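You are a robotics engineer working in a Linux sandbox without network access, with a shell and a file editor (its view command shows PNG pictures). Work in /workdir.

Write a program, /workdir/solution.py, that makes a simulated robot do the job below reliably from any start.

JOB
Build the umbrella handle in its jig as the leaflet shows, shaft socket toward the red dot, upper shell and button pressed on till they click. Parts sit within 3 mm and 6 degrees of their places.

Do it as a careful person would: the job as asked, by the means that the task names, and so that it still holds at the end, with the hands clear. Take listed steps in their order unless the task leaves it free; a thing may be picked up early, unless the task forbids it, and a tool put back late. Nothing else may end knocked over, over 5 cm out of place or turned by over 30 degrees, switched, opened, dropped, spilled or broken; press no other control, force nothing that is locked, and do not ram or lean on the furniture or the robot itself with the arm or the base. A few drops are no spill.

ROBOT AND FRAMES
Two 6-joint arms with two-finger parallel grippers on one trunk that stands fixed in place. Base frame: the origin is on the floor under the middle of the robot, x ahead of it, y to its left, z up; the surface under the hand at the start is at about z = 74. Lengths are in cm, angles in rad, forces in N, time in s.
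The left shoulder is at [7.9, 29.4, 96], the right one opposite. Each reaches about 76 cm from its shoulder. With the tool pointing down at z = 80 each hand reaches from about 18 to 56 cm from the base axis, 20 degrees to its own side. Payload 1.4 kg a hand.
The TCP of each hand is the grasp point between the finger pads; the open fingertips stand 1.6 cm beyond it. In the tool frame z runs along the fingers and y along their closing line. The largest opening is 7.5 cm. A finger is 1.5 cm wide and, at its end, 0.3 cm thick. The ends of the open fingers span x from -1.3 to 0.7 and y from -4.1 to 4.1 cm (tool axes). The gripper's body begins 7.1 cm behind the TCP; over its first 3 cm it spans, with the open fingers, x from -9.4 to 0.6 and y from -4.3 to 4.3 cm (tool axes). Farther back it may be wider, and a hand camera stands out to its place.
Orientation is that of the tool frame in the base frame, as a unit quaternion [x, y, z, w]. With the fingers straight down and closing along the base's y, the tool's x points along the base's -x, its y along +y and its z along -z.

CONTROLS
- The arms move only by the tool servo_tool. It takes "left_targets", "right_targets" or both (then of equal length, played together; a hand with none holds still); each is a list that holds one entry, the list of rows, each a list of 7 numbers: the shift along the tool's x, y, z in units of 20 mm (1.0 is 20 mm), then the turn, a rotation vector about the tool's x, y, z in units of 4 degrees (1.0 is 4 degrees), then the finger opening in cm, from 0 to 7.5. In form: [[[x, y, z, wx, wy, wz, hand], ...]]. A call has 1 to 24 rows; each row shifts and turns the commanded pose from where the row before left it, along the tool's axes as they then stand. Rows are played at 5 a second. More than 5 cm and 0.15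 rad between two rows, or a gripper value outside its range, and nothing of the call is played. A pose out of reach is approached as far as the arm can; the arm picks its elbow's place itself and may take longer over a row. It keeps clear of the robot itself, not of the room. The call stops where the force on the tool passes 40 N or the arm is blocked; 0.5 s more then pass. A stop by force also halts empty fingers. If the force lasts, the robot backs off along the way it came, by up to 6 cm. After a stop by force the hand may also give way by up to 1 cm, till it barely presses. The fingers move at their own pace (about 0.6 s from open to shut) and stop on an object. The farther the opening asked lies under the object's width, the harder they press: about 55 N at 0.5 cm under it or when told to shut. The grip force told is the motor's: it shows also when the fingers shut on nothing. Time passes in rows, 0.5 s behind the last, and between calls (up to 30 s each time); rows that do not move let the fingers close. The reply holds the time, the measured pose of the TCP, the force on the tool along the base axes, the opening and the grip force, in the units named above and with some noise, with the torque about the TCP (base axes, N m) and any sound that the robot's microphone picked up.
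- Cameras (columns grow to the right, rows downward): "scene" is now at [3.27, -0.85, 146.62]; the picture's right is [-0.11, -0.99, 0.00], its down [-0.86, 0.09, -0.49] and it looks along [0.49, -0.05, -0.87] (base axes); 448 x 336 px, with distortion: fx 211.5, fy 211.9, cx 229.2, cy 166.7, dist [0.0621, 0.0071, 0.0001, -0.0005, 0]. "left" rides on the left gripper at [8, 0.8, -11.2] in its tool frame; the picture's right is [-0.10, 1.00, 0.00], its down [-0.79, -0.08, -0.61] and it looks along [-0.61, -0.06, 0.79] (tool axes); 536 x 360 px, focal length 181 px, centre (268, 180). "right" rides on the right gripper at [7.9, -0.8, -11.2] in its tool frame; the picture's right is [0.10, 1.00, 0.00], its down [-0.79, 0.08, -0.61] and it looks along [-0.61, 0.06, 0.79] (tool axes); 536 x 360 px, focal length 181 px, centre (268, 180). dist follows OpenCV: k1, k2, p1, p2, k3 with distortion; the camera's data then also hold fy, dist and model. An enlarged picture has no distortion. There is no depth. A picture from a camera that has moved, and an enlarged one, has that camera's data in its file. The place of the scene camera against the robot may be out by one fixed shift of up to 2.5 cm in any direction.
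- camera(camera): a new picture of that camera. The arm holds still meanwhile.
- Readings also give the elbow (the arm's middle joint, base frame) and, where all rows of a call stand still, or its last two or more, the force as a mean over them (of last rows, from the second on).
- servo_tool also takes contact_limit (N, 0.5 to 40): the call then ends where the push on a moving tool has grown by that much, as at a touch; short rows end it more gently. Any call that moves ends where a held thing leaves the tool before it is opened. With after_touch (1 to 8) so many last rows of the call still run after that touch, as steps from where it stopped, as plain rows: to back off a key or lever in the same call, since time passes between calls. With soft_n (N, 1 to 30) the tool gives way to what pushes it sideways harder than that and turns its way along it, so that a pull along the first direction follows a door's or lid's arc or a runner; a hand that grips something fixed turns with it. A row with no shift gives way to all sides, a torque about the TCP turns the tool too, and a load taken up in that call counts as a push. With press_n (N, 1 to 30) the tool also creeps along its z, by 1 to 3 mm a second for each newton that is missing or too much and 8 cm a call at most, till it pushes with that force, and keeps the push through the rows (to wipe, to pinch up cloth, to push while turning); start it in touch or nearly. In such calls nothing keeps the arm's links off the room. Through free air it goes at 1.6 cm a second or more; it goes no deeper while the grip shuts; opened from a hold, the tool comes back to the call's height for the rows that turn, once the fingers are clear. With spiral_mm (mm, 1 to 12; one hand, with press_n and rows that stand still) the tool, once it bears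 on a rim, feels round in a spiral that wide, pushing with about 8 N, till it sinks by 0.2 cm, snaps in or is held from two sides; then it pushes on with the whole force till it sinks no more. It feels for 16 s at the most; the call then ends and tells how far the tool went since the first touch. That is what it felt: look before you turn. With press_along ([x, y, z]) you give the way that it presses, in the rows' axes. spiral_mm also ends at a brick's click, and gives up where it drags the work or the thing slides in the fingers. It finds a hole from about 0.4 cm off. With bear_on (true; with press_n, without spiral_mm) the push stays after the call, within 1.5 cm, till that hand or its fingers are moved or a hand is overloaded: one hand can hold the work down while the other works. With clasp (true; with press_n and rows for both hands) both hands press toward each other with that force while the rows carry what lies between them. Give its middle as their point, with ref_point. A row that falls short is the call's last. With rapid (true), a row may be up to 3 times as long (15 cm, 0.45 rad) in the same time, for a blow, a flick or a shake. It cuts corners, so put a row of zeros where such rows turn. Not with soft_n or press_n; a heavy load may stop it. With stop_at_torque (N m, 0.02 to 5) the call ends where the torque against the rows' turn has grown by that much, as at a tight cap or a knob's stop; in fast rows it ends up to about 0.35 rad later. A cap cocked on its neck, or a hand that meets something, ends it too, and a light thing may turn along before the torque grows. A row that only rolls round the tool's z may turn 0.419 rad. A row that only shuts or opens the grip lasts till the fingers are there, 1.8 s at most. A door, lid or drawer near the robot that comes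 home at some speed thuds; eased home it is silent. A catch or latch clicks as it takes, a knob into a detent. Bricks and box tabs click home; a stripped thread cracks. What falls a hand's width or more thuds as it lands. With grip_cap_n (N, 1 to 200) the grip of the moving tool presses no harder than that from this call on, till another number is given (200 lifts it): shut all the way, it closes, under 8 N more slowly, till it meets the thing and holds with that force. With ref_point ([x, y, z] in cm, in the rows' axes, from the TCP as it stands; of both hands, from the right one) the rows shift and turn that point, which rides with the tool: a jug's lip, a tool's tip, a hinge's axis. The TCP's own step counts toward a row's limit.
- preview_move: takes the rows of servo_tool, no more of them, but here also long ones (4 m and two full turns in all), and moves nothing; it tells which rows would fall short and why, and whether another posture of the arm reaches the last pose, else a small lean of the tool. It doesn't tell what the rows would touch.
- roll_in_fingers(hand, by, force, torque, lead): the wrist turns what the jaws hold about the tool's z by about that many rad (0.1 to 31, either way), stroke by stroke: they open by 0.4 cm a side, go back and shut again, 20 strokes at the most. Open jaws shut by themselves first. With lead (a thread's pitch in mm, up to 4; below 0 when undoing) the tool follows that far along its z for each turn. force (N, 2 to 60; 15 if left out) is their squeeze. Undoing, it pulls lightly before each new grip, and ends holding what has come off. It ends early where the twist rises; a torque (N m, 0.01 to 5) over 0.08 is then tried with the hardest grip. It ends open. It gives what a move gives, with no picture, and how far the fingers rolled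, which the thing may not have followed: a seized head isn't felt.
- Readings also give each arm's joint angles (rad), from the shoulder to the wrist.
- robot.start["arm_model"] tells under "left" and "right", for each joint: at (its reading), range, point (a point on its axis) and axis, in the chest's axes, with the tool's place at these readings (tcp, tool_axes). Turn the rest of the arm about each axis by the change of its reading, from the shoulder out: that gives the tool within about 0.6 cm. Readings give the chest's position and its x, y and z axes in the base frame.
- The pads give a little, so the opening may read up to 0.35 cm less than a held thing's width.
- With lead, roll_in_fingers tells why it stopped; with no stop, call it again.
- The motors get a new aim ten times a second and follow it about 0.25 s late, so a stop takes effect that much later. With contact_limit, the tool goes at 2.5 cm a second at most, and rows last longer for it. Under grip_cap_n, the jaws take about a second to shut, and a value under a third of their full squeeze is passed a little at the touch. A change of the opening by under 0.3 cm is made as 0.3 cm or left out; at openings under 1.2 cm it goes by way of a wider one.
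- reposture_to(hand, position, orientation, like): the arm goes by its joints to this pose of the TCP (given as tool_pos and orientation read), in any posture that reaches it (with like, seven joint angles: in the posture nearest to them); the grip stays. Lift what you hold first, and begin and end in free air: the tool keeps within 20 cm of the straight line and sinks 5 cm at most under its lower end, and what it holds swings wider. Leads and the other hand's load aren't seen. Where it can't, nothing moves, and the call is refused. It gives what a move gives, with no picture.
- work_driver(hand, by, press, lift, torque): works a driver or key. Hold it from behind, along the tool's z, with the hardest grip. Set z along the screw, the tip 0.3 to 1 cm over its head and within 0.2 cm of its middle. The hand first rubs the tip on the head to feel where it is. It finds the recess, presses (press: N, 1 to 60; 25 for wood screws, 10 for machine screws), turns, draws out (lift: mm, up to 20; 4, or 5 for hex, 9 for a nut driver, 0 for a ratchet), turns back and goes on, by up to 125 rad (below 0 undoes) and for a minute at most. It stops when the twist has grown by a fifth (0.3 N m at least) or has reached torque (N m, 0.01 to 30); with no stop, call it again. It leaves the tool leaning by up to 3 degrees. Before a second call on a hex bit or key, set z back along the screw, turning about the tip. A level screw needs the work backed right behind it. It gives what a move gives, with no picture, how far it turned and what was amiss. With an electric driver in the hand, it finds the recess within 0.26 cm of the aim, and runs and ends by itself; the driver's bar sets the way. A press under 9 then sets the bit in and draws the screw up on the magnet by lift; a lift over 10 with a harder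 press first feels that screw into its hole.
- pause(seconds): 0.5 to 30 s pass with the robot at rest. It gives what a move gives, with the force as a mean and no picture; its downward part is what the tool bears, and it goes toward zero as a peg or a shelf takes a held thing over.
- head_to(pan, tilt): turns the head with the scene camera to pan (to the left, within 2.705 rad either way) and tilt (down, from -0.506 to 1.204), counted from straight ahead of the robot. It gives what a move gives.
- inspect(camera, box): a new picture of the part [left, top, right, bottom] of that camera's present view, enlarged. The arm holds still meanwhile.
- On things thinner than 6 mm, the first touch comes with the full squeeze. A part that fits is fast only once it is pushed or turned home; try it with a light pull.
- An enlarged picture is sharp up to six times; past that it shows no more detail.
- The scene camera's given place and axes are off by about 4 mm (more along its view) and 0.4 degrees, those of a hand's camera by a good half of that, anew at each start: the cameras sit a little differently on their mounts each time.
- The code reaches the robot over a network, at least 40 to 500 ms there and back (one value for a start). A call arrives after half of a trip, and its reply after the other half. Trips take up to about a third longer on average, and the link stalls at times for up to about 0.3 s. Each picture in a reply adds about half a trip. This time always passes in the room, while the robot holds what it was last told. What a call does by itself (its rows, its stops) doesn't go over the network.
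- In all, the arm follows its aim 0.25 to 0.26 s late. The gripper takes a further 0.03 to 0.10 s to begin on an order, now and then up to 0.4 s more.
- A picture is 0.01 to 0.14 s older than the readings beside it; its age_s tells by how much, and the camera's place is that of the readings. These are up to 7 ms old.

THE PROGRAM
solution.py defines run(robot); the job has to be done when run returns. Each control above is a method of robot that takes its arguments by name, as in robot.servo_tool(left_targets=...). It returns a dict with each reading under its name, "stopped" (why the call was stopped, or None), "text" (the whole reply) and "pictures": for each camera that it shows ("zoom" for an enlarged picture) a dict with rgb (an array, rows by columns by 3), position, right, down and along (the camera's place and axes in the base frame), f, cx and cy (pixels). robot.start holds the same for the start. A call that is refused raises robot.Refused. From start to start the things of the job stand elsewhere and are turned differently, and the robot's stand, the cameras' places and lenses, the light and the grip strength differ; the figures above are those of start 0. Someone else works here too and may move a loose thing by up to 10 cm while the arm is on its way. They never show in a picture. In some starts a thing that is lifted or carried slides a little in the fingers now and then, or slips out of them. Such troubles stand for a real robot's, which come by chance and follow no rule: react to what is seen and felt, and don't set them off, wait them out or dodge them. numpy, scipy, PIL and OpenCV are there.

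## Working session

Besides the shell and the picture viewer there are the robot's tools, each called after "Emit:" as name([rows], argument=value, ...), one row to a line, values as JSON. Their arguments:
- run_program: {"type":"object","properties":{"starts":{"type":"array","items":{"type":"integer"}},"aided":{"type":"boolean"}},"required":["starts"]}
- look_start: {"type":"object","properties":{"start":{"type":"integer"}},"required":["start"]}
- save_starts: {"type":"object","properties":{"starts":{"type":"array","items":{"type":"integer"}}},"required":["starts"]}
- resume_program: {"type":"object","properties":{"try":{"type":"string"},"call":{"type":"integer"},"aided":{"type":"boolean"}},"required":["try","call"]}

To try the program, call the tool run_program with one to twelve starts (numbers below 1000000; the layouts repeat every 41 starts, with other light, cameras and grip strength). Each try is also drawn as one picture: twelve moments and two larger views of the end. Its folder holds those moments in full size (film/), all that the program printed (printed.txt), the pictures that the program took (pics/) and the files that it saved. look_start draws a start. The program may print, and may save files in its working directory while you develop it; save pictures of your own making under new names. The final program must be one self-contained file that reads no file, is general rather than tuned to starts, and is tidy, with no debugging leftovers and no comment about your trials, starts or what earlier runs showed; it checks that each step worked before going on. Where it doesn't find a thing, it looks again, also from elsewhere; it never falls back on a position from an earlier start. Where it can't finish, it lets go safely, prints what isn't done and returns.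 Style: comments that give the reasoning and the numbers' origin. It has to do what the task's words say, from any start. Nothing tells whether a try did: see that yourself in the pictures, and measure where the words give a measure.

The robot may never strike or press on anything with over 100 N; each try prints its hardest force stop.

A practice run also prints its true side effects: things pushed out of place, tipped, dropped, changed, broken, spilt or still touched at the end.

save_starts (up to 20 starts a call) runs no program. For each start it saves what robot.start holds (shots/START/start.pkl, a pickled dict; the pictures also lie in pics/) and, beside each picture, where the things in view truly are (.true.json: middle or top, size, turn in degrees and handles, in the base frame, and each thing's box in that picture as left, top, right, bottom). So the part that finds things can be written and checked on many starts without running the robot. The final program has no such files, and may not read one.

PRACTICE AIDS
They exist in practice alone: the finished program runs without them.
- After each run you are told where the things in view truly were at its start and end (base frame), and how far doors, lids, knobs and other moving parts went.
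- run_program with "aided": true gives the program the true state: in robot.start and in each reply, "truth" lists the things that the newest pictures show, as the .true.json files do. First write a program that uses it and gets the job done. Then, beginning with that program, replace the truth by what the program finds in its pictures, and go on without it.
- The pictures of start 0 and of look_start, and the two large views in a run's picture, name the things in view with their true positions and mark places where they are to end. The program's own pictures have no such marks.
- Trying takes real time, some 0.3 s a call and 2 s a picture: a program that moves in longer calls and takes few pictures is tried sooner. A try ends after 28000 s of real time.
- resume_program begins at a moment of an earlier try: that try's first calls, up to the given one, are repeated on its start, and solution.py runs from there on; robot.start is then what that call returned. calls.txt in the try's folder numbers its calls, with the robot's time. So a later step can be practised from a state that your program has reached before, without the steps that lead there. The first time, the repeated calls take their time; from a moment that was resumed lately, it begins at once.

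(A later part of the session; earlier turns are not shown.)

```bash
cd /workdir; cat src/50_belief.py src/60_arms.py
```

```text
# ----------------------------------------------------------------------------
# Belief: one Kalman filter over the arms' errors, the cameras and all things
# ----------------------------------------------------------------------------

class Belief:
    """Holds the joint covariance of its members' errors."""

    def __init__(self):
        self.members, self.covariance = [], np.zeros((0, 0))

    def enrol(self, member, spread):
        old = len(self.covariance)
        self.members.append(member)
        self.covariance = np.pad(self.covariance, (0, len(spread)))
        self.loosen(slice(old, old + len(spread)), spread)
        return slice(old, old + len(spread))

    def loosen(self, slot, spread, keep=1.0):
        """Keeps a share of the errors in a slot, and adds new ones."""
        self.covariance[slot] *= keep
        self.covariance[:, slot] *= keep
        self.covariance[slot, slot] += np.diag(np.square(spread))

    def relate(self, base, frame):
        """The pose of frame in base, and how it changes with all errors."""
        (base_pose, base_slope), (frame_pose, frame_slope) = base.locate(), frame.locate()
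        where = inverse(base_pose) @ frame_pose
        return where, frame_slope - adjoint(inverse(where)) @ base_slope

    def expect(self, base, frame):
        """The pose of frame in base, with its covariance."""
        where, slope = self.relate(base, frame)
        return where, slope @ self.covariance @ slope.T + 1e-7 * np.eye(6)

    def accept(self, base, frame, fit, slack=0.0):
        """Takes over a fit that began from expect(base, frame), its covariance widened by slack."""
        expected, prior = self.expect(base, frame)
        gain = self.covariance @ self.relate(base, frame)[1].T @ np.linalg.inv(prior)
        share = prior @ np.linalg.inv(prior + slack)
        target = expected @ nudge(share @ between(expected, fit.pose))
        self.covariance -= gain @ share @ (prior + slack - fit.covariance) @ (gain @ share).T
        self.covariance = (self.covariance + self.covariance.T) / 2
        # Repeated, because a first correction may be too large to be linear.
        for _ in range(3):
            step = gain @ between(self.relate(base, frame)[0], target)
            for member in self.members:
                member.correct(step[member.slot])


class Frame:
    """Something that keeps an uncertain pose in a parent frame (None: the robot's base)."""

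    def __init__(self, belief, parent=None, local=np.eye(4), spread=np.zeros(6)):
        self.belief, self.parent, self.local = belief, parent, local
        self.slot = belief.enrol(self, spread)

    def locate(self):
        where, slope = np.eye(4), np.zeros((6, len(self.belief.covariance)))
        if self.parent:
            where, slope = self.parent.locate()
        slope = adjoint(inverse(self.local)) @ slope
        slope[:, self.slot] += np.eye(6)
        return where @ self.local, slope

    @property
    def pose(self):
        return self.parent.pose @ self.local if self.parent else self.local

    def correct(self, step):
        self.local = self.local @ nudge(step)

    def loosen(self, spread):
        self.belief.loosen(self.slot, spread)

    def restart(self, parent, local, spread):
        """Forgets what was known of it."""
        self.parent, self.local = parent, local
        self.belief.loosen(self.slot, spread, keep=0.0)

    def turn_over(self, change):
        """Takes other axes on the same body."""
        self.local = self.local @ change
        carry = np.eye(len(self.belief.covariance))
        carry[self.slot, self.slot] = adjoint(inverse(change))
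        self.belief.covariance = carry @ self.belief.covariance @ carry.T

    def hand_over(self, parent):
        """Moves with a new parent from now on, from where it is."""
        self.local, slope = self.belief.relate(parent, self)
        change = np.eye(slope.shape[1])
        change[self.slot] = slope
        self.parent, self.belief.covariance = parent, change @ self.belief.covariance @ change.T

# ----------------------------------------------------------------------------
# Arms
# ----------------------------------------------------------------------------

class Trouble(Exception):
    """A step did not go as planned, and is worth another try."""


class Lost(Exception):
    """The job cannot go on."""


def nearest_rotation(matrix):
    return Rotation.from_matrix(matrix).as_matrix()


def camera_pose(picture):
    axes = np.c_[picture['right'], picture['down'], picture['along']]
    return pose(nearest_rotation(axes), picture['position'])


def raised(poses, height):
    return shift(z=height) @ poses


class Chain:
    """An arm's six joints after the robot's own model; works on many postures at once."""

    ELBOW, ROLL = 2, 5
    # The elbow is straight at 0.24 rad. Within 0.3 rad of that, a newton along the arm
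    # hardly shows at the motors: the hand shakes, and friction passes for a large force.
    LEAST_BEND = 0.54
    # N m for each rad that a motor trails its aim, as the force readings tell.
    STIFFNESS = np.array([80, 80, 80, 12, 12, 12])
    # The robot takes an arm that is 10 cm off its aim for blocked.
    MOST_LAG = 9.9

    def __init__(self, model, chest):
        self.real = [i for i, axis in enumerate(model['axis']) if any(axis)]
        self.at = np.array(model['at'])[self.real]
        self.low, self.high = np.array(model['range'])[self.real].T
        self.low[self.ELBOW] = 0.3
        self.points = apply(chest, np.array(model['point'])[self.real])
        self.axes = unit(np.array(model['axis'])[self.real]) @ chest[:3, :3].T
        self.home = chest @ pose(nearest_rotation(np.transpose(model['tool_axes'])), model['tcp'])
        self.foot = self.points[0, :2]

    def forward(self, joints):
        """The tool's poses, and a point on each joint's axis and that axis."""
        moved = np.tile(np.eye(4), (len(joints), 1, 1))
        points, axes = [], []
        for point, axis, angles in zip(self.points, self.axes, (joints - self.at).T):
            points.append(moved[:, :3, :3] @ point + moved[:, :3, 3])
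            axes.append(moved[:, :3, :3] @ axis)
            cross, angles = skew(axis), angles[:, None, None]
            step = np.tile(np.eye(4), (len(joints), 1, 1))
            step[:, :3, :3] += np.sin(angles) * cross + (1 - np.cos(angles)) * (cross @ cross)
            step[:, :3, 3] = point - step[:, :3, :3] @ point
            moved = moved @ step
        return moved @ self.home, np.stack(points, 1), np.stack(axes, 1)

    def slopes(self, joints):
        """The tool's poses, and their motion in tool axes for a turn of each joint."""
        tools, points, axes = self.forward(joints)
        shifts = np.cross(axes, tools[:, None, :3, 3] - points)
        motion = np.concatenate([shifts @ tools[:, :3, :3], axes @ tools[:, :3, :3]], 2)
        return tools, motion.transpose(0, 2, 1)

    def solve(self, goals, joints=None):
        """Joint angles for these tool poses, and whether each is reached."""
        if joints is None:
            # From a middle posture with the tool down, turned and rolled toward the goal.
            away = goals[:, :2, 3] - self.foot
            bearing = np.arctan2(away[:, 1], away[:, 0])
            joints = np.tile([0, 0.5, 1.5, 1.0, np.pi / 2, 0], (len(goals), 1))
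            joints[:, 0] = -bearing
            rest = np.linalg.inv(self.forward(joints)[0]) @ goals
            joints[:, self.ROLL] = -np.arctan2(rest[:, 1, 0] - rest[:, 0, 1], rest[:, 0, 0] + rest[:, 1, 1])
        joints = np.clip(np.broadcast_to(joints, (len(goals), 6)), self.low, self.high)
        # A radian counts as 20 cm, about the hand's length.
        scale = np.array([1, 1, 1, 20, 20, 20.0])
        for _ in range(25):
            tools, motion = self.slopes(joints)
            rest = np.linalg.inv(tools) @ goals
            miss = np.c_[rest[:, :3, 3], rot_vector(rest[:, :3, :3])] * scale
            if np.abs(miss).max() < 1e-3:
                break
            across = motion.transpose(0, 2, 1) * scale
            step = np.linalg.solve(across @ across.transpose(0, 2, 1) + 0.1 * np.eye(6),
                                   across @ miss[..., None])[..., 0]
            step /= np.maximum(1, np.abs(step).max(1, keepdims=True) / 0.4)
            joints = np.clip(joints + step, self.low, self.high)
        return joints, np.abs(miss).max(1) < 0.02

    def strain(self, joints):
        """A cost that grows near the joints' ends and with a straight elbow."""
        spare = np.minimum(joints - self.low, self.high - joints)
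        return (np.sum(np.maximum(0, 1 - spare / 0.2) ** 2, 1) * 4
                + np.maximum(0, (1.1, 0.85) - joints[:, [self.ELBOW]]) ** 2 @ (9, 60))

    def bearing_down(self, joints, push):
        """The aims with which the fingertips push straight down from these postures, with push N.

        An aim straight below them would also push sideways, up to as hard.
        """
        tools, points, axes = self.forward(joints)
        tips = tools[:, None, :3] @ (0, 0, 1.4, 1)
        torques = np.sum(axes * np.cross(tips - points, (0, 0, -0.01 * push)), 2)
        return self.forward(np.clip(joints + torques / self.STIFFNESS, self.low + 0.03, self.high - 0.03))[0]

    def softness(self, joints):
        """A cost that grows where a push of 20 N needs an aim more than the greatest lag away."""
        lags = np.linalg.norm((self.bearing_down(joints, 20) - self.forward(joints)[0])[:, :3, 3], axis=1)
        return 0.4 * np.maximum(0, lags - self.MOST_LAG)

    def loads(self, joints):
        """Each joint's torque in N m from the weight beyond it, with guessed masses."""
        tools, points, axes = (each[0] for each in self.forward(joints[None]))
        masses = [(points[1:3].mean(0), 1.4), (points[2:4].mean(0), 1.0), (points[4], 0.45),
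                  (points[5], 0.4), (apply(tools, (-4, 0, -10)), 0.6)]
        return np.array([sum(axes[i] @ np.cross(place - points[i], (0, 0, -0.098 * mass))
                             for place, mass in masses[max(i - 1, 0):]) for i in range(6)])


class Arm:
    """One arm: where its hand truly is, as a frame of the belief, and how to move it.

    The joints stand off their readings by a fixed offset, by a give under
    weight and by a rest that changes with the posture.
    """

    OFFSET, GIVE, REST = 0.03, 0.003, 0.004
    SPREAD = np.repeat([OFFSET, GIVE, REST], 6)
    OPEN = 7.5

    def __init__(self, robot, belief, side):
        self.robot, self.belief, self.side = robot, belief, side
        start = robot.start
        chest = pose(nearest_rotation(np.transpose(start['chest axes'])), start['chest position'])
        self.chain = Chain(start['arm_model'][side], chest)
        self.errors, self.slot = np.zeros(18), belief.enrol(self, self.SPREAD)
        self.joints = np.array(start[side + '_joint angles'])[self.chain.real]
        self.read(start)
        self.aim, self.aim_known, self.opening = self.reading, True, self.OPEN
        mount = inverse(self.reading) @ camera_pose(start['pictures'][side])
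        self.camera = Camera(self, mount, np.repeat([0.25, 0.003], 3), side, start)
        self.held, self.hold, self.snapped = None, None, False

    def read(self, reply):
        matrix = Rotation.from_quat(reply[self.side + '_orientation']).as_matrix()
        self.gap, self.angles, before = reply[self.side + '_finger_gap'], reply[self.side + '_joint angles'], self.joints
        self.reading = pose(matrix, reply[self.side + '_tool_pos'])
        self.joints = self.chain.solve(self.reading[None], before)[0][0]
        # Even the least move takes up the gears' play anew.
        keep = 0.95 * np.exp(-np.linalg.norm(self.joints - before))
        self.errors[12:] *= keep
        rest = slice(self.slot.start + 12, self.slot.stop)
        self.belief.loosen(rest, np.full(6, self.REST * np.sqrt(1 - keep ** 2)), keep)

    def bend(self, joints):
        """The motion from read to true hand at these joint readings, and its slope."""
        by_error = np.hstack([np.eye(6), np.diag(self.chain.loads(joints)), np.eye(6)])
        tools, motion = self.chain.slopes(np.array([joints, joints + by_error @ self.errors]))
        return tools[1] @ inverse(tools[0]), motion[1] @ by_error

    def locate(self):
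        bend, by_error = self.bend(self.joints)
        slope = np.zeros((6, len(self.belief.covariance)))
        slope[:, self.slot] = by_error
        return bend @ self.reading, slope

    @property
    def pose(self):
        return self.bend(self.joints)[0] @ self.reading

    def correct(self, step):
        self.errors += step

    def forget(self):
        self.errors[:] = 0
        self.belief.loosen(self.slot, self.SPREAD, keep=0.0)

    def offsets(self):
        """How far the joints stand off their readings now; good to 2 mm for other postures."""
        return self.errors[:6] + self.errors[6:12] * self.chain.loads(self.joints) + self.errors[12:]

    def solve(self, goals, near=None):
        """Joint readings that put the hand truly at these poses, and whether each is reached."""
        off = self.offsets()
        joints, reached = self.chain.solve(goals, None if near is None else near + off)
        joints = joints - off
        reached &= np.all((joints > self.chain.low) & (joints < self.chain.high), 1)
        # With a little to spare for corrections.
        return joints, reached & (joints[:, Chain.ELBOW] > Chain.LEAST_BEND + 0.08)

    def as_read(self, goal, near=None):
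        """What the readings will say when the hand is truly at goal."""
        joints = self.joints if near is None else near
        for _ in range(2):
            reading = inverse(self.bend(joints)[0]) @ goal
            joints = self.chain.solve(reading[None], joints)[0][0]
        if joints[Chain.ELBOW] < Chain.LEAST_BEND:
            raise Trouble(f'the {self.side} arm would have to stretch too far')
        return reading

    def play(self, aims, openings=None, **options):
        """Aims at these poses in turn, one a row; returns the last reply."""
        rows = []
        for aim, self.opening in zip(aims, openings or [self.opening] * len(aims)):
            whole = between(self.aim, aim)
            # A row may shift by 5 cm and turn by 0.15 rad at the most.
            for left in range(int(max(np.linalg.norm(whole[:3]) / 4.5, np.linalg.norm(whole[3:]) / 0.14)), -1, -1):
                step = between(self.aim, aim) / (left + 1)
                self.aim = self.aim @ nudge(step)
                rows.append(np.r_[step[:3] / 2, np.degrees(step[3:]) / 4, self.opening].tolist())
        for first in range(0, len(rows), 24):
            reply = self.robot.servo_tool(**{self.side + '_targets': [rows[first:first + 24]]}, **options)
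            self.read(reply)
            self.snapped |= 'snap' in reply['text']
            short = 'out of reach' in reply['text']
            if reply['stopped'] or short:
                # The robot has chosen its own aim, within a centimetre or two of the hand.
                self.aim, self.aim_known = self.reading, False
            if reply['stopped']:
                raise Trouble(f"the {self.side} arm was stopped: {reply['stopped']}")
            if short and (first + 24 < len(rows) or np.linalg.norm((aims[-1] - self.aim)[:3, 3]) > 1.5):
                raise Trouble(f'the {self.side} arm fell short')
        return reply

    def reset_aim(self):
        """Rows only shift the robot's aim; after a stop this sets it outright. For free air only."""
        if self.aim_known:
            return
        try:
            self.read(self.robot.reposture_to(
                hand=self.side, position=self.aim[:3, 3].tolist(), like=list(self.angles),
                orientation=Rotation.from_matrix(self.aim[:3, :3]).as_quat().tolist()))
            self.aim_known = True
        except self.robot.Refused:
            # It is tried again at the next halt.
            pass

    def glide(self, aim, pace=0.8, rest=3):
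        """Aims along a straight line at up to pace cm a row, then rests; the joints need a second."""
        step = between(self.aim, aim)
        count = int(np.ceil(max(np.linalg.norm(step[:3]), 20 * np.linalg.norm(step[3:]), 1e-3) / pace))
        aims = [self.aim @ nudge(step * (row + 1) / count) for row in range(count)]
        return self.play(aims + [aim] * rest)

    def move(self, goal, **options):
        return self.glide(self.as_read(goal), **options)

    def rise(self, height):
        """Takes off any push and lifts the hand straight."""
        # The shoulder starts late, which would draw the hand 2 mm inward.
        outward = unit(self.reading[:2, 3] - self.chain.foot)
        self.glide(shift(*0.2 * outward, 0.4) @ self.reading, rest=0)
        self.glide(raised(self.aim, height), pace=0.6)

    def grip(self, opening, **options):
        """Changes the opening gently. The aim goes to where the hand is, so that it stays there."""
        steps = np.linspace(min(self.gap, self.OPEN), opening, 2 + int(abs(opening - self.gap) / 1.5))
        openings = [*steps[1:], opening, opening, opening]
        return self.play([raised(self.reading, 0.15)] * len(openings), openings, **options)

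    def fingers(self):
        """Both fingers as (shape, pose in the hand)."""
        return [(shape, shift(y=side * self.gap / 2)) for side, shape in FINGERS.items()]


class Camera(Frame):
    """A camera as a frame of the belief; table is the bare table's colour as it sees it."""

    def __init__(self, arm_or_head, mount, spread, name, start):
        super().__init__(arm_or_head.belief, arm_or_head, mount, spread)
        lens = start['pictures'][name]
        self.name, self.f, self.centre = name, lens['f'], np.array([lens['cx'], lens['cy']])
        self.size = np.array(lens['rgb'].shape[1::-1])
        self.table = commonest_colour(lens['rgb'][::4, ::4])

    def box(self, points, margin):
        """The least box that shows these points with a margin in cm, at most six times enlarged."""
        seen = apply(inverse(self.pose), points)
        if seen[:, 2].min() < 1:
            return None
        pixels = self.f * seen[:, :2] / seen[:, 2:] + self.centre
        middle = (pixels.min(0) + pixels.max(0)) / 2
        span = np.ptp(pixels, axis=0) + 2 * margin * self.f / seen[:, 2].mean()
        size = self.size * np.clip((span / self.size).max(), 1 / 5.9, 1)
        corner = np.clip(middle - size / 2, 0, self.size - size)
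        return [int(value) for value in (*corner, *(corner + size))]
```

```bash
cd /workdir; cat src/70_room.py
```

```text
# ----------------------------------------------------------------------------
# The room: where things are, what the cameras say of them, and safe ways
# ----------------------------------------------------------------------------

class Thing(Frame):
    """A part somewhere in the room; it counts once it has been seen."""

    def __init__(self, belief, part):
        super().__init__(belief)
        self.part, self.seen = part, False


def finger_points():
    """Points on a finger's skin, close together near the tip: x, y from the pad, z."""
    points = []
    for z in (1.6, 1.3, 1, 0.6, 0.1, -0.5, -1.1, -2, -3, -4, -5, -6.2):
        back = np.interp(-z, (-1.6, 2, 6.2), (-0.45, -4, -9.4))
        thick = np.interp(-z, (-1.6, 1.1, 6.5), (0.3, 0.77, 3.0))
        points += itertools.product(np.linspace(0.6, back, 4 if z > 0 else 6), (0, thick), [z])
    return np.array(points)


FINGER_POINTS = finger_points()
# Balls (x, y, z, radius) round the gripper's rail and motor and the camera, with 0.5 cm to spare.
HAND_BALLS = np.array(
    [(x, y, -8.5, 2.3) for x in (-8, -4.4, -0.8) for y in (-3.3, 0, 3.3)]
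    + [(-4.4, 0, -12, 3.8), (-4.4, 0, -16.5, 4), (2, 0, -12.5, 1.5), (5, 0, -12.5, 1.5), (8.7, 0, -12.1, 3)]
    # The camera's line of sight to the fingertips has to stay free, too.
    + [(8 * share, 0, 1.6 - 12.8 * share, 1.2 * share) for share in (0.55, 0.7, 0.85)])
# The parts boxes are the tallest loose things on the table.
CLUTTER_HEIGHT = 4.3
# The arms stand on a plinth; the robot's guard keeps the hands before or over this edge (x, z).
PLINTH = (17.4, 85.0)


class Room:
    def __init__(self, robot):
        self.robot, self.belief = robot, Belief()
        self.table = Frame(self.belief, None, shift(z=TABLE), (0, 0, 0.2, 0, 0, 0))
        self.arms = [Arm(robot, self.belief, side) for side in ('left', 'right')]
        # The head's given place may be out by 2.5 cm, its axes by 0.4 degrees.
        self.head = Frame(self.belief, None, camera_pose(robot.start['pictures']['scene']))
        self.scene = Camera(self.head, np.eye(4), np.repeat([1.5, 0.008], 3), 'scene', robot.start)
        self.things = {part: Thing(self.belief, part)
                       for part in (JIG, LEAFLET, *(step.part for step in STEPS))}
        self.overview = self.free = self.inland = self.clutter = None

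    def other(self, arm):
        return self.arms[arm is self.arms[0]]

    @property
    def level(self):
        return self.table.pose[2, 3]

    def seat_of(self, step):
        return self.things[step.base].pose @ step.seat

    # ---- Seeing

    def bodies(self, camera, skip=None):
        """All known shapes with their poses in a camera's axes."""
        found = [(thing.part.solid, thing.pose) for thing in self.things.values()
                 if thing.seen and thing is not skip]
        found += [(shape, arm.pose @ where) for arm in self.arms for shape, where in arm.fingers()]
        back = inverse(camera.pose)
        return [(shape, back @ where) for shape, where in found]

    def in_front(self, camera, thing, margin=1.0):
        """The bodies that may hide some of thing from camera."""
        middle = apply(inverse(camera.pose) @ thing.pose, thing.part.middle)
        near = []
        for shape, where in self.bodies(camera, thing):
            centre = apply(where, shape.middle)
            nearest = np.clip(centre @ middle / (middle @ middle), 0, 1) * middle
            if np.linalg.norm(centre - nearest) < shape.radius + thing.part.radius + margin:
                near.append((shape, where))
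        return near

    def snap(self, camera, points, margin):
        """A hand camera's enlarged picture of these points and margin cm round them."""
        box = camera.box(points, margin)
        if box is None:
            return None
        zoom = self.robot.inspect(camera=camera.name, box=box)['pictures']['zoom']
        return self.balanced(camera, Picture(zoom['rgb'], zoom['f'], (zoom['cx'], zoom['cy'])))

    def balanced(self, camera, raw):
        """A picture divided by the table's colour, which is taken from where it should show nothing else."""
        if self.free is None:
            return raw.divided_by(camera.table)
        pixels = np.mgrid[5:raw.size[0]:12, 5:raw.size[1]:12].reshape(2, -1).T
        rays, eye = raw.rays(pixels), camera.pose
        places = apply(eye, rays * (TABLE - eye[2, 3]) / np.minimum(rays @ eye[2, :3], -0.01)[:, None])
        bare = TableView.lookup(self.free, places) > 0.7
        for shape, where in self.bodies(camera):
            back = inverse(where)
            bare &= np.isinf(shape.first_hit(back[:3, 3], rays @ back[:3, :3].T))
        if bare.sum() > 60:
            camera.table = commonest_colour(raw.colours[pixels[bare, 1], pixels[bare, 0]])
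        return raw.divided_by(camera.table)

    def observe(self, camera, picture, thing, least=0.6):
        """Looks for thing where it is expected, and believes the fit if it is a good one."""
        if picture is None:
            return False
        expected, covariance = self.belief.expect(camera, thing)
        # A coil looks larger or smaller than its tube, so its size tells nothing of its distance.
        sight = np.r_[inverse(expected)[:3, 3] - thing.part.middle, 0, 0, 0] * 0.15 * (thing.part is SPRING)
        slack = np.outer(sight, sight)
        fit = search_near(picture, thing.part, expected, covariance, slack, self.in_front(camera, thing))
        off = between(expected, fit.pose)
        # The edges have to make up for a colour that fades in the hand's shade, and for a small part's hidden share.
        least += max(0, 0.2 - fit.colour) + 2 * max(0, 0.3 - fit.share) * (thing.part not in (JIG, LOWER))
        # 40 is far more than chance gives to six errors, each in its standard deviations.
        good = fit.support >= least and off @ np.linalg.solve(covariance + slack, off) < 40
        if good:
            self.belief.accept(camera, thing, fit, slack)
        return good

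    def look(self, camera, thing, least=0.6):
        """Takes a picture just large enough for thing, and observes it."""
        doubt = np.sqrt(np.linalg.eigvalsh(self.belief.expect(camera, thing)[1][:3, :3])[-1])
        picture = self.snap(camera, apply(thing.pose, thing.part.corners), 0.4 + 2.5 * doubt)
        return self.observe(camera, picture, thing, least)

    def is_reversed(self, camera, thing):
        """Whether a part that was just seen fits better end for end; it is then believed so."""
        part = thing.part
        if part.turns != 1:
            return False
        picture = self.snap(camera, apply(thing.pose, np.vstack([part.corners, apply(part.twin, part.corners)])), 0.6)
        seen, others = inverse(camera.pose) @ thing.pose, self.in_front(camera, thing)
        straight, twin = (fit_part(picture, part, where, where, np.diag(np.repeat([0.2, 0.03], 3)) ** 2, others)
                          for where in (seen, seen @ part.twin))
        if twin.support > straight.support + 0.03:
            thing.turn_over(part.twin)
            return True
        return False

    def calibrate(self, arm):
        """Finds how the camera sits on the hand from the fingers' outline at three openings; true if they show."""
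        views = []
        for opening in (1.5, 4.5, arm.OPEN):
            arm.grip(opening)
            tips = [(0, side * opening / 2, z) for side in (1, -1) for z in (1.6, -1.5)]
            picture = self.snap(arm.camera, apply(arm.pose, tips), 1.2)
            views += [(picture, shape, where, ()) for shape, where in arm.fingers()]
        expected, covariance = self.belief.expect(arm.camera, arm)
        fit = Fit(views, expected, expected, covariance, (30, 22, 15, 10, 6, 4, 3, 2))
        if fit.support > 0.7:
            self.belief.accept(arm.camera, arm, fit)
        return fit.support > 0.7

    def lay_down(self, thing, where, doubt):
        """Believes that thing lies on the table about there, within doubt cm."""
        local = inverse(self.table.pose) @ where
        thing.seen = True
        thing.restart(self.table, local, np.zeros(6))
        self.let_slide(thing, doubt, doubt / thing.part.radius)

    def let_slide(self, thing, doubt, twist):
        """Allows that thing has moved on its level by about doubt cm and twist rad."""
        back = adjoint(pose(thing.pose[:3, :3].T))
        spread = back @ np.diag([doubt, doubt, 0.01, 0.003, 0.003, min(twist, 0.2)])
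        self.belief.covariance[thing.slot, thing.slot] += spread @ spread.T

    def find(self, camera, picture, part, fallen=False, least=0.75):
        """Searches all the table in a picture for part, where no other thing is known to be."""
        thing = self.things[part]
        view = TableView(picture, camera.pose, self.level)
        rests = [shift(z=JIG_PLATE if part is JIG else 0)] + TUMBLED[part] * fallen
        allowed = np.ones(view.bare.shape) if self.inland is None else 1.0 * (self.inland > -2) * (self.clutter > 0.5)
        for other in self.things.values():
            if other.seen and other is not thing:
                allowed *= view.distance_to(other.part, other.pose) > 0.3
        others = [body for body in self.bodies(camera, thing) if body[0] in FINGERS.values()]
        score, where, rest = view.search(part, rests, allowed, others * (camera is not self.scene))
        if score < least:
            return False
        # Its distance is better told by the table that it lies on than by its size.
        middle, eye = apply(where, part.middle), view.camera[:3, 3]
        height = view.level + apply(rest, part.middle)[2]
        middle = eye + (middle - eye) * (height - eye[2]) / (middle[2] - eye[2])
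        level = turn(z=yaw_of(where @ inverse(rest))) @ rest
        self.lay_down(thing, shift(*(middle - level[:3, :3] @ part.middle)) @ pose(level[:3, :3]), 3.0)
        if part is JIG:
            thing.loosen((0, 0, 0.1, 0, 0, 0))
        expected, covariance = self.belief.expect(camera, thing)
        self.belief.accept(camera, thing, fit_part(picture, part, inverse(view.camera) @ where,
                                                   expected, covariance))
        return True

    def find_on_jig(self, camera, picture, part):
        """Searches for a part that has fallen onto the jig or the shell, where it may lean any way."""
        thing, jig = self.things[part], self.things[JIG]
        # It lies about half way between the plate and the shell's rim.
        view = TableView(picture, camera.pose, jig.pose[2, 3] + 0.7)
        guesses = [inverse(view.camera) @ shift(*place, view.level) @ turn(z=yaw) @ rest
                   for place in view.blobs(part, view.distance_to(JIG, jig.pose) < 2, False, 3)
                   for yaw in np.arange(0, 2 * np.pi, 0.2) for rest in (resting(part), *TUMBLED[part])]
        score, where = search_leaning(picture, part, guesses, self.bodies(camera, thing)) if guesses else (0, None)
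        if score < 0.65:
            return False
        thing.restart(jig, inverse(jig.pose) @ view.camera @ where, np.repeat([0.5, 0.1], 3))
        thing.seen = self.observe(camera, picture, thing)
        return thing.seen

    def find_red_dot(self):
        """Makes sure that the jig's +x is the end with the red dot; its outline is much the same both ways."""
        jig, ways = self.things[JIG], (np.eye(4), turn(z=np.pi))
        spots = [apply(inverse(self.scene.pose) @ jig.pose @ way, [RED_DOT]) for way in ways]
        reds = [sample(self.overview.likeness(RED), self.overview.project(spot))[0] for spot in spots]
        jig.turn_over(ways[np.argmax(reds)])
        return max(reds) > 0.3

    def take_overview(self):
        """Stitches the table round where the head looks from twelve enlargements; returns it undivided."""
        corners = itertools.product((-105, -35, 35), (-92, -44, 4, 52))
        boxes = [np.tile(self.scene.centre + corner, 2) + (0, 0, 80, 60) for corner in corners]
        tiles = [self.robot.inspect(camera='scene', box=[int(v) for v in box])['pictures']['zoom']
                 for box in boxes]
        self.head.local = camera_pose(tiles[0])
        raw = Picture(*stitch(tiles))
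        self.overview = self.balanced(self.scene, raw)
        return raw

    def find_jig(self):
        """Takes overviews till one shows the jig: where the head points, then to either side."""
        pan, tilt = self.robot.start['head pan, tilt']
        for aside in (0, 0.05, 0.4, -0.4):
            if aside:
                self.robot.head_to(pan=pan + aside, tilt=tilt)
            raw = self.take_overview()
            u, v = raw.centre.astype(int)
            # Wall, leaflet or floor may fill more of the view than the table; round the jig there is no doubt.
            for colour in main_colours(raw.colours[v - 120:v + 200:4, u - 200:u + 250:4], 3):
                if self.find(self.scene, raw.divided_by(colour), JIG):
                    ring = np.c_[circle(0, 0, 1, 300) * (13, 6.5), np.full(300, -JIG_PLATE)]
                    pixels = raw.project(apply(inverse(self.scene.pose) @ self.things[JIG].pose, ring))
                    self.scene.table = commonest_colour(sample(raw.colours, pixels))
                    self.overview = raw.divided_by(self.scene.table)
                    if self.find(self.scene, self.overview, JIG) and self.find_red_dot():
                        return
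        raise Lost('the jig with its red dot is nowhere in sight')

    def find_leaflet(self):
        """The leaflet stands behind the jig, 7 to 13 cm from its middle."""
        leaflet, jig = self.things[LEAFLET], self.things[JIG].pose
        self.lay_down(leaflet, jig @ turn(z=np.pi * (jig[0, 1] < 0)) @ shift(4, 10, -JIG_PLATE), 0)
        leaflet.loosen((4, 3, 0.7, 0.02, 0.01, 0.04))
        if not self.observe(self.scene, self.overview, leaflet):
            leaflet.local = leaflet.local @ shift(y=-3)

    def chart(self):
        """Maps, in cm, how far each place is from what is not bare table, from its edge and from clutter."""
        view = TableView(self.overview, self.scene.pose, self.level)
        _, labels = cv2.connectedComponents(
            cv2.morphologyEx(np.uint8(view.bare > 0.7), cv2.MORPH_OPEN, np.ones((5, 5), np.uint8)))
        jig = view.distance_to(JIG, self.things[JIG].pose) < 4
        table = labels == np.bincount(labels[jig & (labels > 0)], minlength=2).argmax()
        # The parts, with their shadows, will not stay where they are.
        parts = [view.distance_to(step.part, self.things[step.part].pose) < 2
                 for step in STEPS if self.things[step.part].seen]
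        self.free = cv2.distanceTransform(np.uint8(np.any([table, *parts], 0)), cv2.DIST_L2, 5) * view.CELL
        top = cv2.fillConvexPoly(np.uint8(table), cv2.convexHull(cv2.findNonZero(np.uint8(table))), 1)
        self.inland = (cv2.distanceTransform(top, cv2.DIST_L2, 5)
                       - cv2.distanceTransform(1 - top, cv2.DIST_L2, 5)) * view.CELL
        # A box is coloured at its foot and its top; that takes off its slant in the picture.
        solid = [cv2.morphologyEx(np.uint8(view.lay_out(self.overview.colourful(), height) > 0.5),
                                  cv2.MORPH_CLOSE, np.ones((25, 25), np.uint8)) for height in (0.3, 3.8)]
        # Parts are too small or too low to leave 3 cm square of it.
        clutter = cv2.morphologyEx(solid[0] & solid[1] & ~table, cv2.MORPH_OPEN, np.ones((15, 15), np.uint8))
        for part in (LOWER, UPPER, LEAFLET):
            clutter &= view.distance_to(part, self.things[part].pose) > 2
        self.clutter = cv2.distanceTransform(1 - clutter, cv2.DIST_L2, 5) * view.CELL
        self.overview.cache.clear()

    # ---- Keeping clear

    def balls(self, arm, joints, openings, held=None):
        """Balls round an arm in each posture: centres and radii. held: (part, pose in hand)."""
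        tools, points, _ = arm.chain.forward(joints + arm.offsets())
        wide = np.broadcast_to(openings, len(joints))[:, None, None] * (0, 0.5, 0)
        local = [(FINGER_POINTS + wide) * (1, side, 1) for side in (1, -1)]
        local.append(np.broadcast_to(HAND_BALLS[:, :3], (len(joints), len(HAND_BALLS), 3)))
        radii = [np.zeros(2 * len(FINGER_POINTS)), HAND_BALLS[:, 3]]
        if held:
            skin = apply(held[1], held[0].point[::max(1, len(held[0].point) // 60)])
            local.append(np.broadcast_to(skin, (len(joints), *skin.shape)))
            radii.append(np.zeros(len(skin)))
        centres = [np.concatenate(local, 1) @ tools[:, :3, :3].transpose(0, 2, 1) + tools[:, None, :3, 3]]
        for start, end, count in ((1, 2, 6), (2, 3, 7), (3, 4, 2)):
            parts = np.linspace(0, 1, count)[:, None]
            centres.append(points[:, None, start] * (1 - parts) + points[:, None, end] * parts)
            radii.append(np.full(len(parts), 4.5))
        return np.concatenate(centres, 1), np.concatenate(radii)

    def clearance(self, arm, joints, openings, held=None, skip=(), mind_other=True):
        """For each posture, the least gap between the arm and anything, up to 3 cm."""
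        centres, radii = self.balls(arm, joints, openings, held)
        points = centres.reshape(-1, 3)
        heights = points[:, 2] - self.level
        # Fingertips are meant to come close to the table.
        gaps = heights + 0.4
        if self.clutter is not None:
            gaps = np.minimum(gaps, np.maximum(TableView.lookup(self.clutter, points), heights - CLUTTER_HEIGHT))
        reach = np.tile(radii, len(joints)) + 3
        for thing in self.things.values():
            if thing.seen and thing not in skip and thing is not arm.held:
                gaps = np.minimum(gaps, thing.part.solid.gap(apply(inverse(thing.pose), points), reach))
        gaps = gaps.reshape(len(joints), -1) - radii
        # The guard goes by the readings.
        read = self.balls(arm, joints - arm.offsets(), openings, held)[0]
        beyond = read[..., ::2] - PLINTH
        gaps = np.minimum(gaps, np.linalg.norm(np.maximum(beyond, 0), axis=2) - radii)
        if mind_other:
            other = self.other(arm)
            theirs, their_radii = self.balls(other, other.joints[None], other.gap)
            mine, some = (np.flatnonzero((r > 0) | (np.arange(len(r)) % 12 == 0)) for r in (radii, their_radii))
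            apart = np.linalg.norm(centres[:, mine, None] - theirs[0, some], axis=3) - their_radii[some]
            # The robot's own guard wants some room between the arms, too.
            gaps[:, mine] = np.minimum(gaps[:, mine], apart.min(2) - radii[mine] - 3)
        return np.minimum(gaps.min(1), 3)

    def route(self, arm, end, level, inward):
        """Postures on a way up to a level of the TCP, across and down to the end posture.

        The way across lies inward cm nearer to the shoulder than its ends.
        """
        ends = np.array([arm.joints, end])
        tops = arm.chain.forward(ends)[0]
        tops[:, 2, 3] = np.maximum(tops[:, 2, 3], level)
        tops[:, :2, 3] += inward * unit(arm.chain.foot - tops[:, :2, 3])
        top_joints = arm.chain.solve(tops, ends)[0]
        corners = [ends[0], *top_joints, ends[1]]
        # 16 cm a second with an empty hand, half of that with a part.
        pace = 1.6 if arm.held else 3.2
        legs = []
        for start, stop in zip(corners, corners[1:]):
            length = np.linalg.norm((stop - start) * (50, 45, 30, 20, 20, 14))
            if length < 0.05:
                continue
            count = int(1.5 * length / pace) + 2
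            parts = (np.arange(count) + 1) / count
            parts = (parts ** 2 * (3 - 2 * parts))[:, None]
            joints = start * (1 - parts) + stop * parts
            tools = arm.chain.forward(joints)[0]
            heights = arm.chain.forward(np.array([start, stop]))[0][:, 2, 3]
            tools[:, 2, 3] = heights[0] + parts[:, 0] * (heights[1] - heights[0])
            legs.append(arm.chain.solve(tools, joints)[0])
        return np.vstack([arm.joints, *legs])

    def clearest_way(self, arm, end):
        """The tool's poses on the lowest clear way, or else the clearest, and the room it lacks."""
        held = arm.held and (arm.held.part, arm.held.local)
        best = None, np.inf
        for height, inward in itertools.product((0, 3.5, 5, 7, 10, 14, 19, 25, 31), (0, 4)):
            joints = self.route(arm, end, TABLE + height, inward)
            gaps = self.clearance(arm, joints, arm.gap, held)
            # The hand strays by about 1 cm while it moves; the ends are as near as they are.
            tools = arm.chain.forward(joints)[0]
            from_ends = [np.linalg.norm(tools[:, :3, 3] - tools[i, :3, 3], axis=1) for i in (0, -1)]
            wanted = np.minimum(gaps[0] + 0.2 * from_ends[0], gaps[-1] + 0.2 * from_ends[1]) - 0.3
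            lack = np.max(np.minimum(wanted, 1.3 if held else 2.0) - gaps)
            if lack < best[1]:
                best = tools, lack
            if lack <= 0:
                break
        return best

    def travel(self, arm, goal, end=None):
        """Takes the hand to goal by the lowest clear way; a part that slips then falls least."""
        if end is None:
            end, reached = (each[0] for each in arm.solve(goal[None]))
            if not reached:
                raise Trouble(f'the {arm.side} arm does not reach there')
        arm.reset_aim()
        tools, lack = self.clearest_way(arm, end)
        if lack > 0 and not self.is_parked(self.other(arm)):
            self.park(self.other(arm))
            tools, lack = self.clearest_way(arm, end)
        if lack > 0.8:
            raise Trouble(f'no clear way for the {arm.side} arm')
        last = arm.as_read(goal, end)
        arm.play([*tools[1:-1], last, last, last, last])
        arm.reset_aim()

    @staticmethod
    def parking(arm):
        """A pose and posture drawn in beside the shoulder, out of the head's view of the table."""
        bearing = 1.2 * np.sign(arm.chain.foot[1])
        goal = shift(*arm.chain.foot, TABLE + 27) @ turn(z=bearing) @ shift(23) @ turn(y=np.pi)
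        return goal, arm.solve(goal[None])[0][0]

    def is_parked(self, arm):
        return np.abs(arm.joints - self.parking(arm)[1]).max() < 0.1

    def park(self, arm):
        if not self.is_parked(arm):
            goal, joints = self.parking(arm)
            tools = self.clearest_way(arm, joints)[0]
            arm.play([*tools[1:], tools[-1], tools[-1]])

    def viewpoints(self, arm, target, distance, elevations):
        """Reachable, clear hand poses whose camera looks at target past the fingers.

        Returns their poses, postures, costs and lines of sight.
        """
        goals, sights = [], []
        for bearing, elevation, roll in itertools.product(
                np.radians(np.arange(0, 360, 15)), np.radians(elevations), np.radians([0, 45, -45, 90, -90])):
            axes = turn(z=bearing) @ turn(y=np.pi / 2 + elevation) @ turn(z=roll)
            # The line of sight lies 10 degrees off the tool's z, which keeps the fingers out of it.
            goals.append(shift(*target) @ axes @ shift(z=-distance) @ turn(y=0.17) @ shift(*-arm.camera.local[:3, 3]))
            sights.append(axes[:3, 2])
        goals, sights = np.array(goals), np.array(sights)
        joints, reached = arm.solve(goals)
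        goals, sights, joints = goals[reached], sights[reached], joints[reached]
        gaps = self.clearance(arm, joints, arm.OPEN, mind_other=False) if len(joints) else np.zeros(0)
        costs = arm.chain.strain(joints) + 0.2 * joints[:, arm.chain.ROLL] ** 2 + 3 - gaps
        clear = gaps > 1.5
        return goals[clear], joints[clear], costs[clear], sights[clear]

    def go_and_see(self, arms, target, distance, elevations, used):
        """Takes one of these arms' cameras to a view of target unlike those used, which it adds to.

        Returns the arm, or None if none can.
        """
        options = []
        for arm in arms:
            for goal, joints, cost, sight in zip(*self.viewpoints(arm, target, distance, elevations)):
                cost += sum(2 * np.exp(-np.linalg.norm(joints - old)) + 2 * np.exp(-3 * np.linalg.norm(sight - way))
                            for old, way in used)
                options.append((cost + self.is_parked(arm), arm, goal, joints, sight))
        if not options:
            return None
        _, arm, goal, joints, sight = min(options, key=lambda option: option[0])
        used.append((joints, sight))
        self.park(self.other(arm))
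        self.travel(arm, goal, joints)
        if arm.opening < arm.OPEN:
            arm.grip(arm.OPEN)
        return arm
```

```bash
cd /workdir; cat src/75_plans.py
```

```text
# ----------------------------------------------------------------------------
# Plans: which arm takes a part and how, and whether it needs a stop on the way
# ----------------------------------------------------------------------------

# How much wider than a part the fingers open to take it, and at least to let it go.
PICK_SPARE, RELEASE_SPARE = 1.4, 0.5
# The gripper's body meets the table when it leans beyond -25 degrees, its camera beyond 48.
PITCHES = np.radians(np.arange(-20, 46, 5))
# In the planner's costs, 1 is a mild drawback and 10 is barely possible.
STOP_COST, NO_WAY = 5, 50.0
# Up to this far from its base an arm can take a part with the hand well upright.
EASY_REACH = 55


class Hold:
    """An arm's hand on a part: its pose, the pinch's middle and the way out, in the part's frame."""

    def __init__(self, cost, arm, hand, centre, width, back, grip=None, spare=PICK_SPARE):
        self.cost, self.arm, self.hand, self.back = cost, arm, hand, back
        self.centre, self.width, self.grip, self.spare = centre, width, grip, spare


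def repeats_of(part):
    """The turns about z that leave a part looking the same."""
    count = part.turns or 24
    return np.array([turn(z=2 * np.pi * i / count) for i in range(count)])


def sight_cost(step, hold):
    """How badly the hand's camera would see the part go in: hidden shell, or a flat view."""
    hand, camera = step.seat @ hold.hand, hold.arm.camera.local[:3, 3]
    points = apply(inverse(hand), LOWER.point[::20])
    hits = [shape.first_hit(camera - Y * side * hold.width / 2, points - camera)
            for side, shape in FINGERS.items()]
    # Distance is what a camera tells worst; from above, that error does no harm.
    flat = np.linalg.norm(unit(hand[:3, :3] @ camera)[:2])
    return 4 * np.mean(np.min(hits, 0) < 1) + 4 * flat ** 2


def finger_skin(hands, openings):
    """Points on both fingers for each of these hand poses."""
    wide = np.broadcast_to(openings, len(hands))[:, None, None] * Y / 2
    points = np.concatenate([(FINGER_POINTS + wide) * (1, side, 1) for side in (1, -1)], 1)
    return points @ hands[:, :3, :3].transpose(0, 2, 1) + hands[:, None, :3, 3]


def headroom(hands, openings):
    """The z of the lowest point of the fingers and the hand's body for each hand pose."""
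    up = hands[:, 2, :3]
    fingers = (up[:, ::2] @ FINGER_POINTS[:, ::2].T
               - np.abs(up[:, 1:2]) * (FINGER_POINTS[:, 1] + np.reshape(openings, (-1, 1)) / 2))
    balls = up @ HAND_BALLS[:, :3].T - HAND_BALLS[:, 3] + 0.3
    return hands[:, 2, 3] + np.minimum(fingers.min(1), balls.min(1))


def least_lean(part, hand, width):
    """The part's pose over a table, as upright and low as this hand on it allows, and how awkward that is.

    Let go at up to 25 degrees, even the block still falls on its foot: it tips at 35.
    """
    for lean in np.radians([0, 8, 16, 25, 40, 60, 90, 180]):
        turns = np.array([turn(*lean * np.array([x, y, 0])) for x, y in circle(0, 0, 1, 16)])
        turns[:, 2, 3] = -(turns[:, 2, :3] @ part.corners.T).min(1)
        drops = np.maximum(0, 0.1 - headroom(turns @ hand, width + RELEASE_SPARE))
        if drops.min() <= 0.6 * (lean == 0):
            break
    return raised(turns[drops.argmin()], drops.min()), lean + 2 * (lean > 0.5) + 0.5 * drops.min()


class Planner:
    def __init__(self, room):
        self.room, self.chance = room, np.random.default_rng(0)
        # Where the hands were each time that the present step went wrong; the next try should differ.
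        self.mishaps = []

    def rate(self, arm, hands, openings, skip, pressing=False):
        """The cost of each hand pose; infinite if it cannot be had."""
        joints, reached = arm.solve(hands)
        costs = np.full(len(hands), np.inf)
        if reached.any():
            reached[reached] = arm.solve(raised(hands[reached], 3.0), joints[reached])[1]
        if reached.any():
            openings = np.broadcast_to(openings, len(hands))[reached]
            gaps = self.room.clearance(arm, joints[reached], openings, skip=skip, mind_other=False)
            costs[reached] = np.where(gaps > 0.03, arm.chain.strain(joints[reached])
                                      + 8 * np.maximum(0, 0.6 - gaps), np.inf)
            if pressing:
                costs[reached] += arm.chain.softness(joints[reached])
        for poses in self.mishaps:
            # Poses count as alike within 6 cm and 20 degrees.
            costs += 3 * np.exp(-np.sum(((hands - poses[arm]) / (0.5, 0.5, 0.5, 6)) ** 2, (1, 2)))
        return costs

    def holds(self, step, where, placing):
        """For each arm, grip, side and pitch, the best hold on the part at where."""
        repeats, found = repeats_of(step.part), []
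        flips = (0, np.pi) if step.part.turns == 1 else (0,)
        for arm, grip in itertools.product(self.room.arms, step.grips):
            kinds = list(itertools.product(flips, PITCHES))
            hands = np.array([repeats @ grip.hand(*kind) for kind in kinds])
            costs = self.rate(arm, raised(where @ hands.reshape(-1, 4, 4), grip.lift * placing),
                              grip.width + (RELEASE_SPARE if placing else PICK_SPARE),
                              [self.room.things[step.part]], placing and step.clicks).reshape(len(kinds), -1)
            for (_, pitch), row, choices in zip(kinds, costs, hands):
                # Leaning by 15 degrees sets the pads squarest on a part.
                found.append(Hold(row.min() + 2 * (pitch - 0.26) ** 2, arm, choices[row.argmin()],
                                  (grip.x, 0, step.part.middle[2]), grip.width, Z, grip))
        return found

    def loose_holds(self, arm, thing, count=20000):
        """Holds that will do to fetch a far, leaning or tumbled part, found by random trial."""
        part, chance = thing.part, self.chance
        picks = chance.integers(len(PINCHES[part]), size=count)
        centres, lines, widths = (np.array(column)[picks] for column in zip(*PINCHES[part]))
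        closing = unit(lines + chance.normal(size=(count, 3)) * chance.choice([0.02, 0.25], (count, 1)))
        askew = np.arccos(np.sum(closing * lines, 1).clip(0, 1))
        closing *= chance.choice([1, -1], (count, 1))
        level = unit(np.cross(closing, -thing.pose[2, :3]))
        pitch = chance.uniform(-0.45, 1.05, (count, 1))
        along = np.cos(pitch) * np.cross(level, closing) - np.sin(pitch) * level
        across = np.cross(closing, along)
        # The spot of the pad that meets the pinch, and how far that is from the pad's rim.
        pad_x, pad_z = chance.uniform(-0.4, 0.5, count), 1.5 - 0.7 * chance.random(count) ** 1.5
        margin = np.min([0.6 - pad_x, 1.6 - pad_z, 0.7 * (pad_x - pad_z + 2.06)], 0)
        hands = np.tile(np.eye(4), (count, 1, 1))
        hands[:, :3] = np.stack([across, closing, along,
                                 centres - pad_x[:, None] * across - pad_z[:, None] * along], 2)
        # Inside the shell there may be room only for a narrower opening.
        spares = chance.choice([PICK_SPARE, PICK_SPARE / 2], count, p=(0.7, 0.3))
        costs = 1 + 12 * askew + 12 * np.maximum(0, 0.5 - margin) + 4 * (PICK_SPARE - spares)
        openings = widths + spares
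        good = np.flatnonzero(askew < 0.5)
        good = good[headroom(thing.pose @ hands[good], openings[good]) > self.room.level + 0.12]
        good = good[arm.solve(thing.pose @ hands[good])[1]][:3000] if len(good) else good
        # The open fingers must pass the part, and the pinch be the first that they close on.
        for back, spare in ((0, 0.1 + 2 * askew), *((back, spares) for back in (0, 0.7, 1.5, 3))):
            skin = finger_skin(hands[good] @ shift(z=-back), (widths + spare)[good])
            good = good[part.gap(skin, 0.1).min(1) > 0.03]
        if not len(good):
            return []
        costs[good] += self.rate(arm, thing.pose @ hands[good], openings[good], [thing])
        # A tumbled part needs a hand that lets it be set upright.
        good = good[np.argsort(costs[good] + 6 * np.maximum(0, along[good, 2] + 0.6))[:200]]
        return [Hold(costs[i] + 6 * least_lean(part, hands[i], widths[i])[1], arm, hands[i],
                     centres[i], widths[i], -along[i], spare=spares[i]) for i in good]

    def elbow_room(self, thing):
        """Maps how far each place is from the other things, the clutter and the table's edge."""
        room = self.room
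        charts = [room.inland, room.clutter] + [TableView.distance_to(other.part, other.pose)
                                                for other in room.things.values() if other.seen and other is not thing]
        return np.min(charts, 0)

    def best_stop(self, step, hold, hand, onward):
        """Where to set the part down from this hand on it, for one of the onward holds to take it up.

        Returns the cost and the part's pose there, before its lean.
        """
        room, part, thing = self.room, step.part, self.room.things[step.part]
        stance = least_lean(part, hand, hold.width)[0]
        space = np.minimum(room.free + 0.5, self.elbow_room(thing))
        places = TableView.GRID[::13, ::13][space[::13, ::13] > 2]
        if not len(places):
            return np.inf, None
        turns = np.array([turn(z=yaw) for yaw in np.radians(np.arange(0, 360, 20))])
        rims = part.point[::8] @ turns[:, :2, :3].transpose(0, 2, 1) + places[:, None, None]
        margins = TableView.lookup(space, rims.reshape(-1, 2)).reshape(rims.shape[:3]).min(2)
        # 1.5 cm round the part are needed, 3 are welcome.
        crowded = np.where(margins > 1.5, np.maximum(0, 3 - margins), np.inf)
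        for each in (thing, room.things[JIG]):
            crowded += 0.02 * np.linalg.norm(places - each.pose[:2, 3], axis=1)[:, None]
        chosen = np.argsort(crowded.min(1))[:70]
        spots = np.vstack([shift(*places[i], room.level) @ turns for i in chosen])
        costs = crowded[chosen].ravel() + self.rate(hold.arm, spots @ stance @ hand, hold.width + PICK_SPARE, [thing])
        later = np.full(len(spots), NO_WAY)
        for each in onward:
            later = np.minimum(later, each.cost + self.rate(each.arm, spots @ each.hand,
                                                            each.width + PICK_SPARE, [thing]))
        # It can be taken up by any of its like sides.
        later = later.reshape(len(spots) // 18, part.turns or 18, -1)
        costs += np.broadcast_to(later.min(1, keepdims=True), later.shape).ravel()
        return costs.min(), spots[costs.argmin()]

    def distance_from_arms(self, place):
        return min(np.linalg.norm(place[:2] - arm.chain.foot) for arm in self.room.arms)

    def needs_drag(self, thing, hold):
        """Whether a part on the table had better be moved than taken with this hold, if there is one."""
        if apply(thing.pose, thing.part.corners)[:, 2].min() > self.room.level + 0.5:
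            return False
        if hold is None or self.distance_from_arms(thing.pose[:3, 3]) < EASY_REACH:
            return hold is None
        elbow = hold.arm.solve((thing.pose @ hold.hand)[None])[0][0, Chain.ELBOW]
        return elbow < 0.78 or (hold.cost > 7 and len(self.mishaps) > 1)

    def hook(self, arm, thing, way):
        """The cost and pose of a hand whose shut fingertips, level with the part's top, can draw it along the way."""
        corners = apply(thing.pose, thing.part.corners)
        face = corners[corners[:, 2] > corners[:, 2].max() - 0.2]
        top, back = face.mean(0), -unit(way)
        edge = ((face - top) @ back).max()
        bearing = np.arctan2(*(top[:2] - arm.chain.foot)[::-1])
        angles = np.radians(list(itertools.product((-15, 0, 15), range(20, 66, 3), range(-90, 91, 15))))
        hands = np.array([turn(z=bearing + yaw) @ turn(y=np.pi - lean) @ turn(z=roll) for yaw, lean, roll in angles])
        tips = finger_skin(hands, 0)
        lowest = tips[np.arange(len(tips)), tips[..., 2].argmin(1)]
        # Past the edge the tips hook the part; on its top they slip by half of the way.
        for slip, reach in enumerate((edge + 0.8, edge + 0.3, 0.6 * edge, 0)):
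            hands[:, :3, 3] = top + reach * back - lowest
            costs = sum(self.rate(arm, shift(*share * way) @ hands, 0, [thing]) for share in (0, 0.5, 1))
            if np.isfinite(costs.min()):
                break
        return slip + 0.2 * costs.min(), hands[costs.argmin()]

    def drag(self, thing):
        """How to draw a part nearer or into the open: the arm, its hand and the way; or None."""
        corners, space, ways = apply(thing.pose, thing.part.corners), self.elbow_room(thing), []
        for length, (x, y) in itertools.product((4, 7), circle(0, 0, 1, 18)):
            track = np.linspace(0, length, 8)[:, None] * (x, y, 0)
            gaps = TableView.lookup(space, (corners + track[:, None]).reshape(-1, 3)).reshape(8, -1).min(1)
            # A part strays from a fingertip, so it has to keep off other things; 3 cm at the end leave room to take it.
            if gaps.min() >= min(gaps[0] - 0.2, 1.5):
                away = self.distance_from_arms(thing.pose[:3, 3] + track[-1])
                ways.append((max(away, EASY_REACH) + 2 * max(0, 3 - gaps[-1]) + 0.1 * length, track[-1]))
        options = [(np.inf, None)]
        for (cost, way), arm in itertools.product(sorted(ways, key=lambda way: way[0])[:5], self.room.arms):
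            more, hand = self.hook(arm, thing, way)
            options.append((cost + more, (arm, hand, way)))
        return min(options, key=lambda option: option[0])[1]

    def seating_holds(self, step):
        holds = self.holds(step, self.room.seat_of(step), True)
        for hold in holds:
            hold.cost += sight_cost(step, hold)
        return holds

    @staticmethod
    def best_few(holds):
        """The cheapest hold for each arm, width and side of the part; three at the most."""
        kinds = {}
        for hold in sorted(holds, key=lambda hold: hold.cost):
            if np.isfinite(hold.cost):
                kinds.setdefault((hold.arm, hold.width, hold.hand[0, 0] + hold.hand[1, 0] > 0), hold)
        return list(kinds.values())[:3]

    def plan(self, step):
        """The hold to take the part with, and the holds to go on with if it needs a stop; or None."""
        thing = self.room.things[step.part]
        picks, places = self.holds(step, thing.pose, False), self.seating_holds(step)
        pick, place = min(zip(picks, places), key=lambda pair: pair[0].cost + pair[1].cost)
        best, onward = (pick.cost + place.cost, pick, None), self.best_few(places)
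        if min(hold.cost for hold in picks) > 5:
            picks += [hold for arm in self.room.arms for hold in self.loose_holds(arm, thing)]
        for hold in self.best_few(picks) if onward else ():
            if hold.cost + STOP_COST + onward[0].cost < best[0]:
                cost = hold.cost + STOP_COST + self.best_stop(step, hold, hold.hand, onward)[0]
                best = min(best, (cost, hold, onward), key=lambda option: option[0])
        return best[1:] if best[0] < NO_WAY else (None, None)
```

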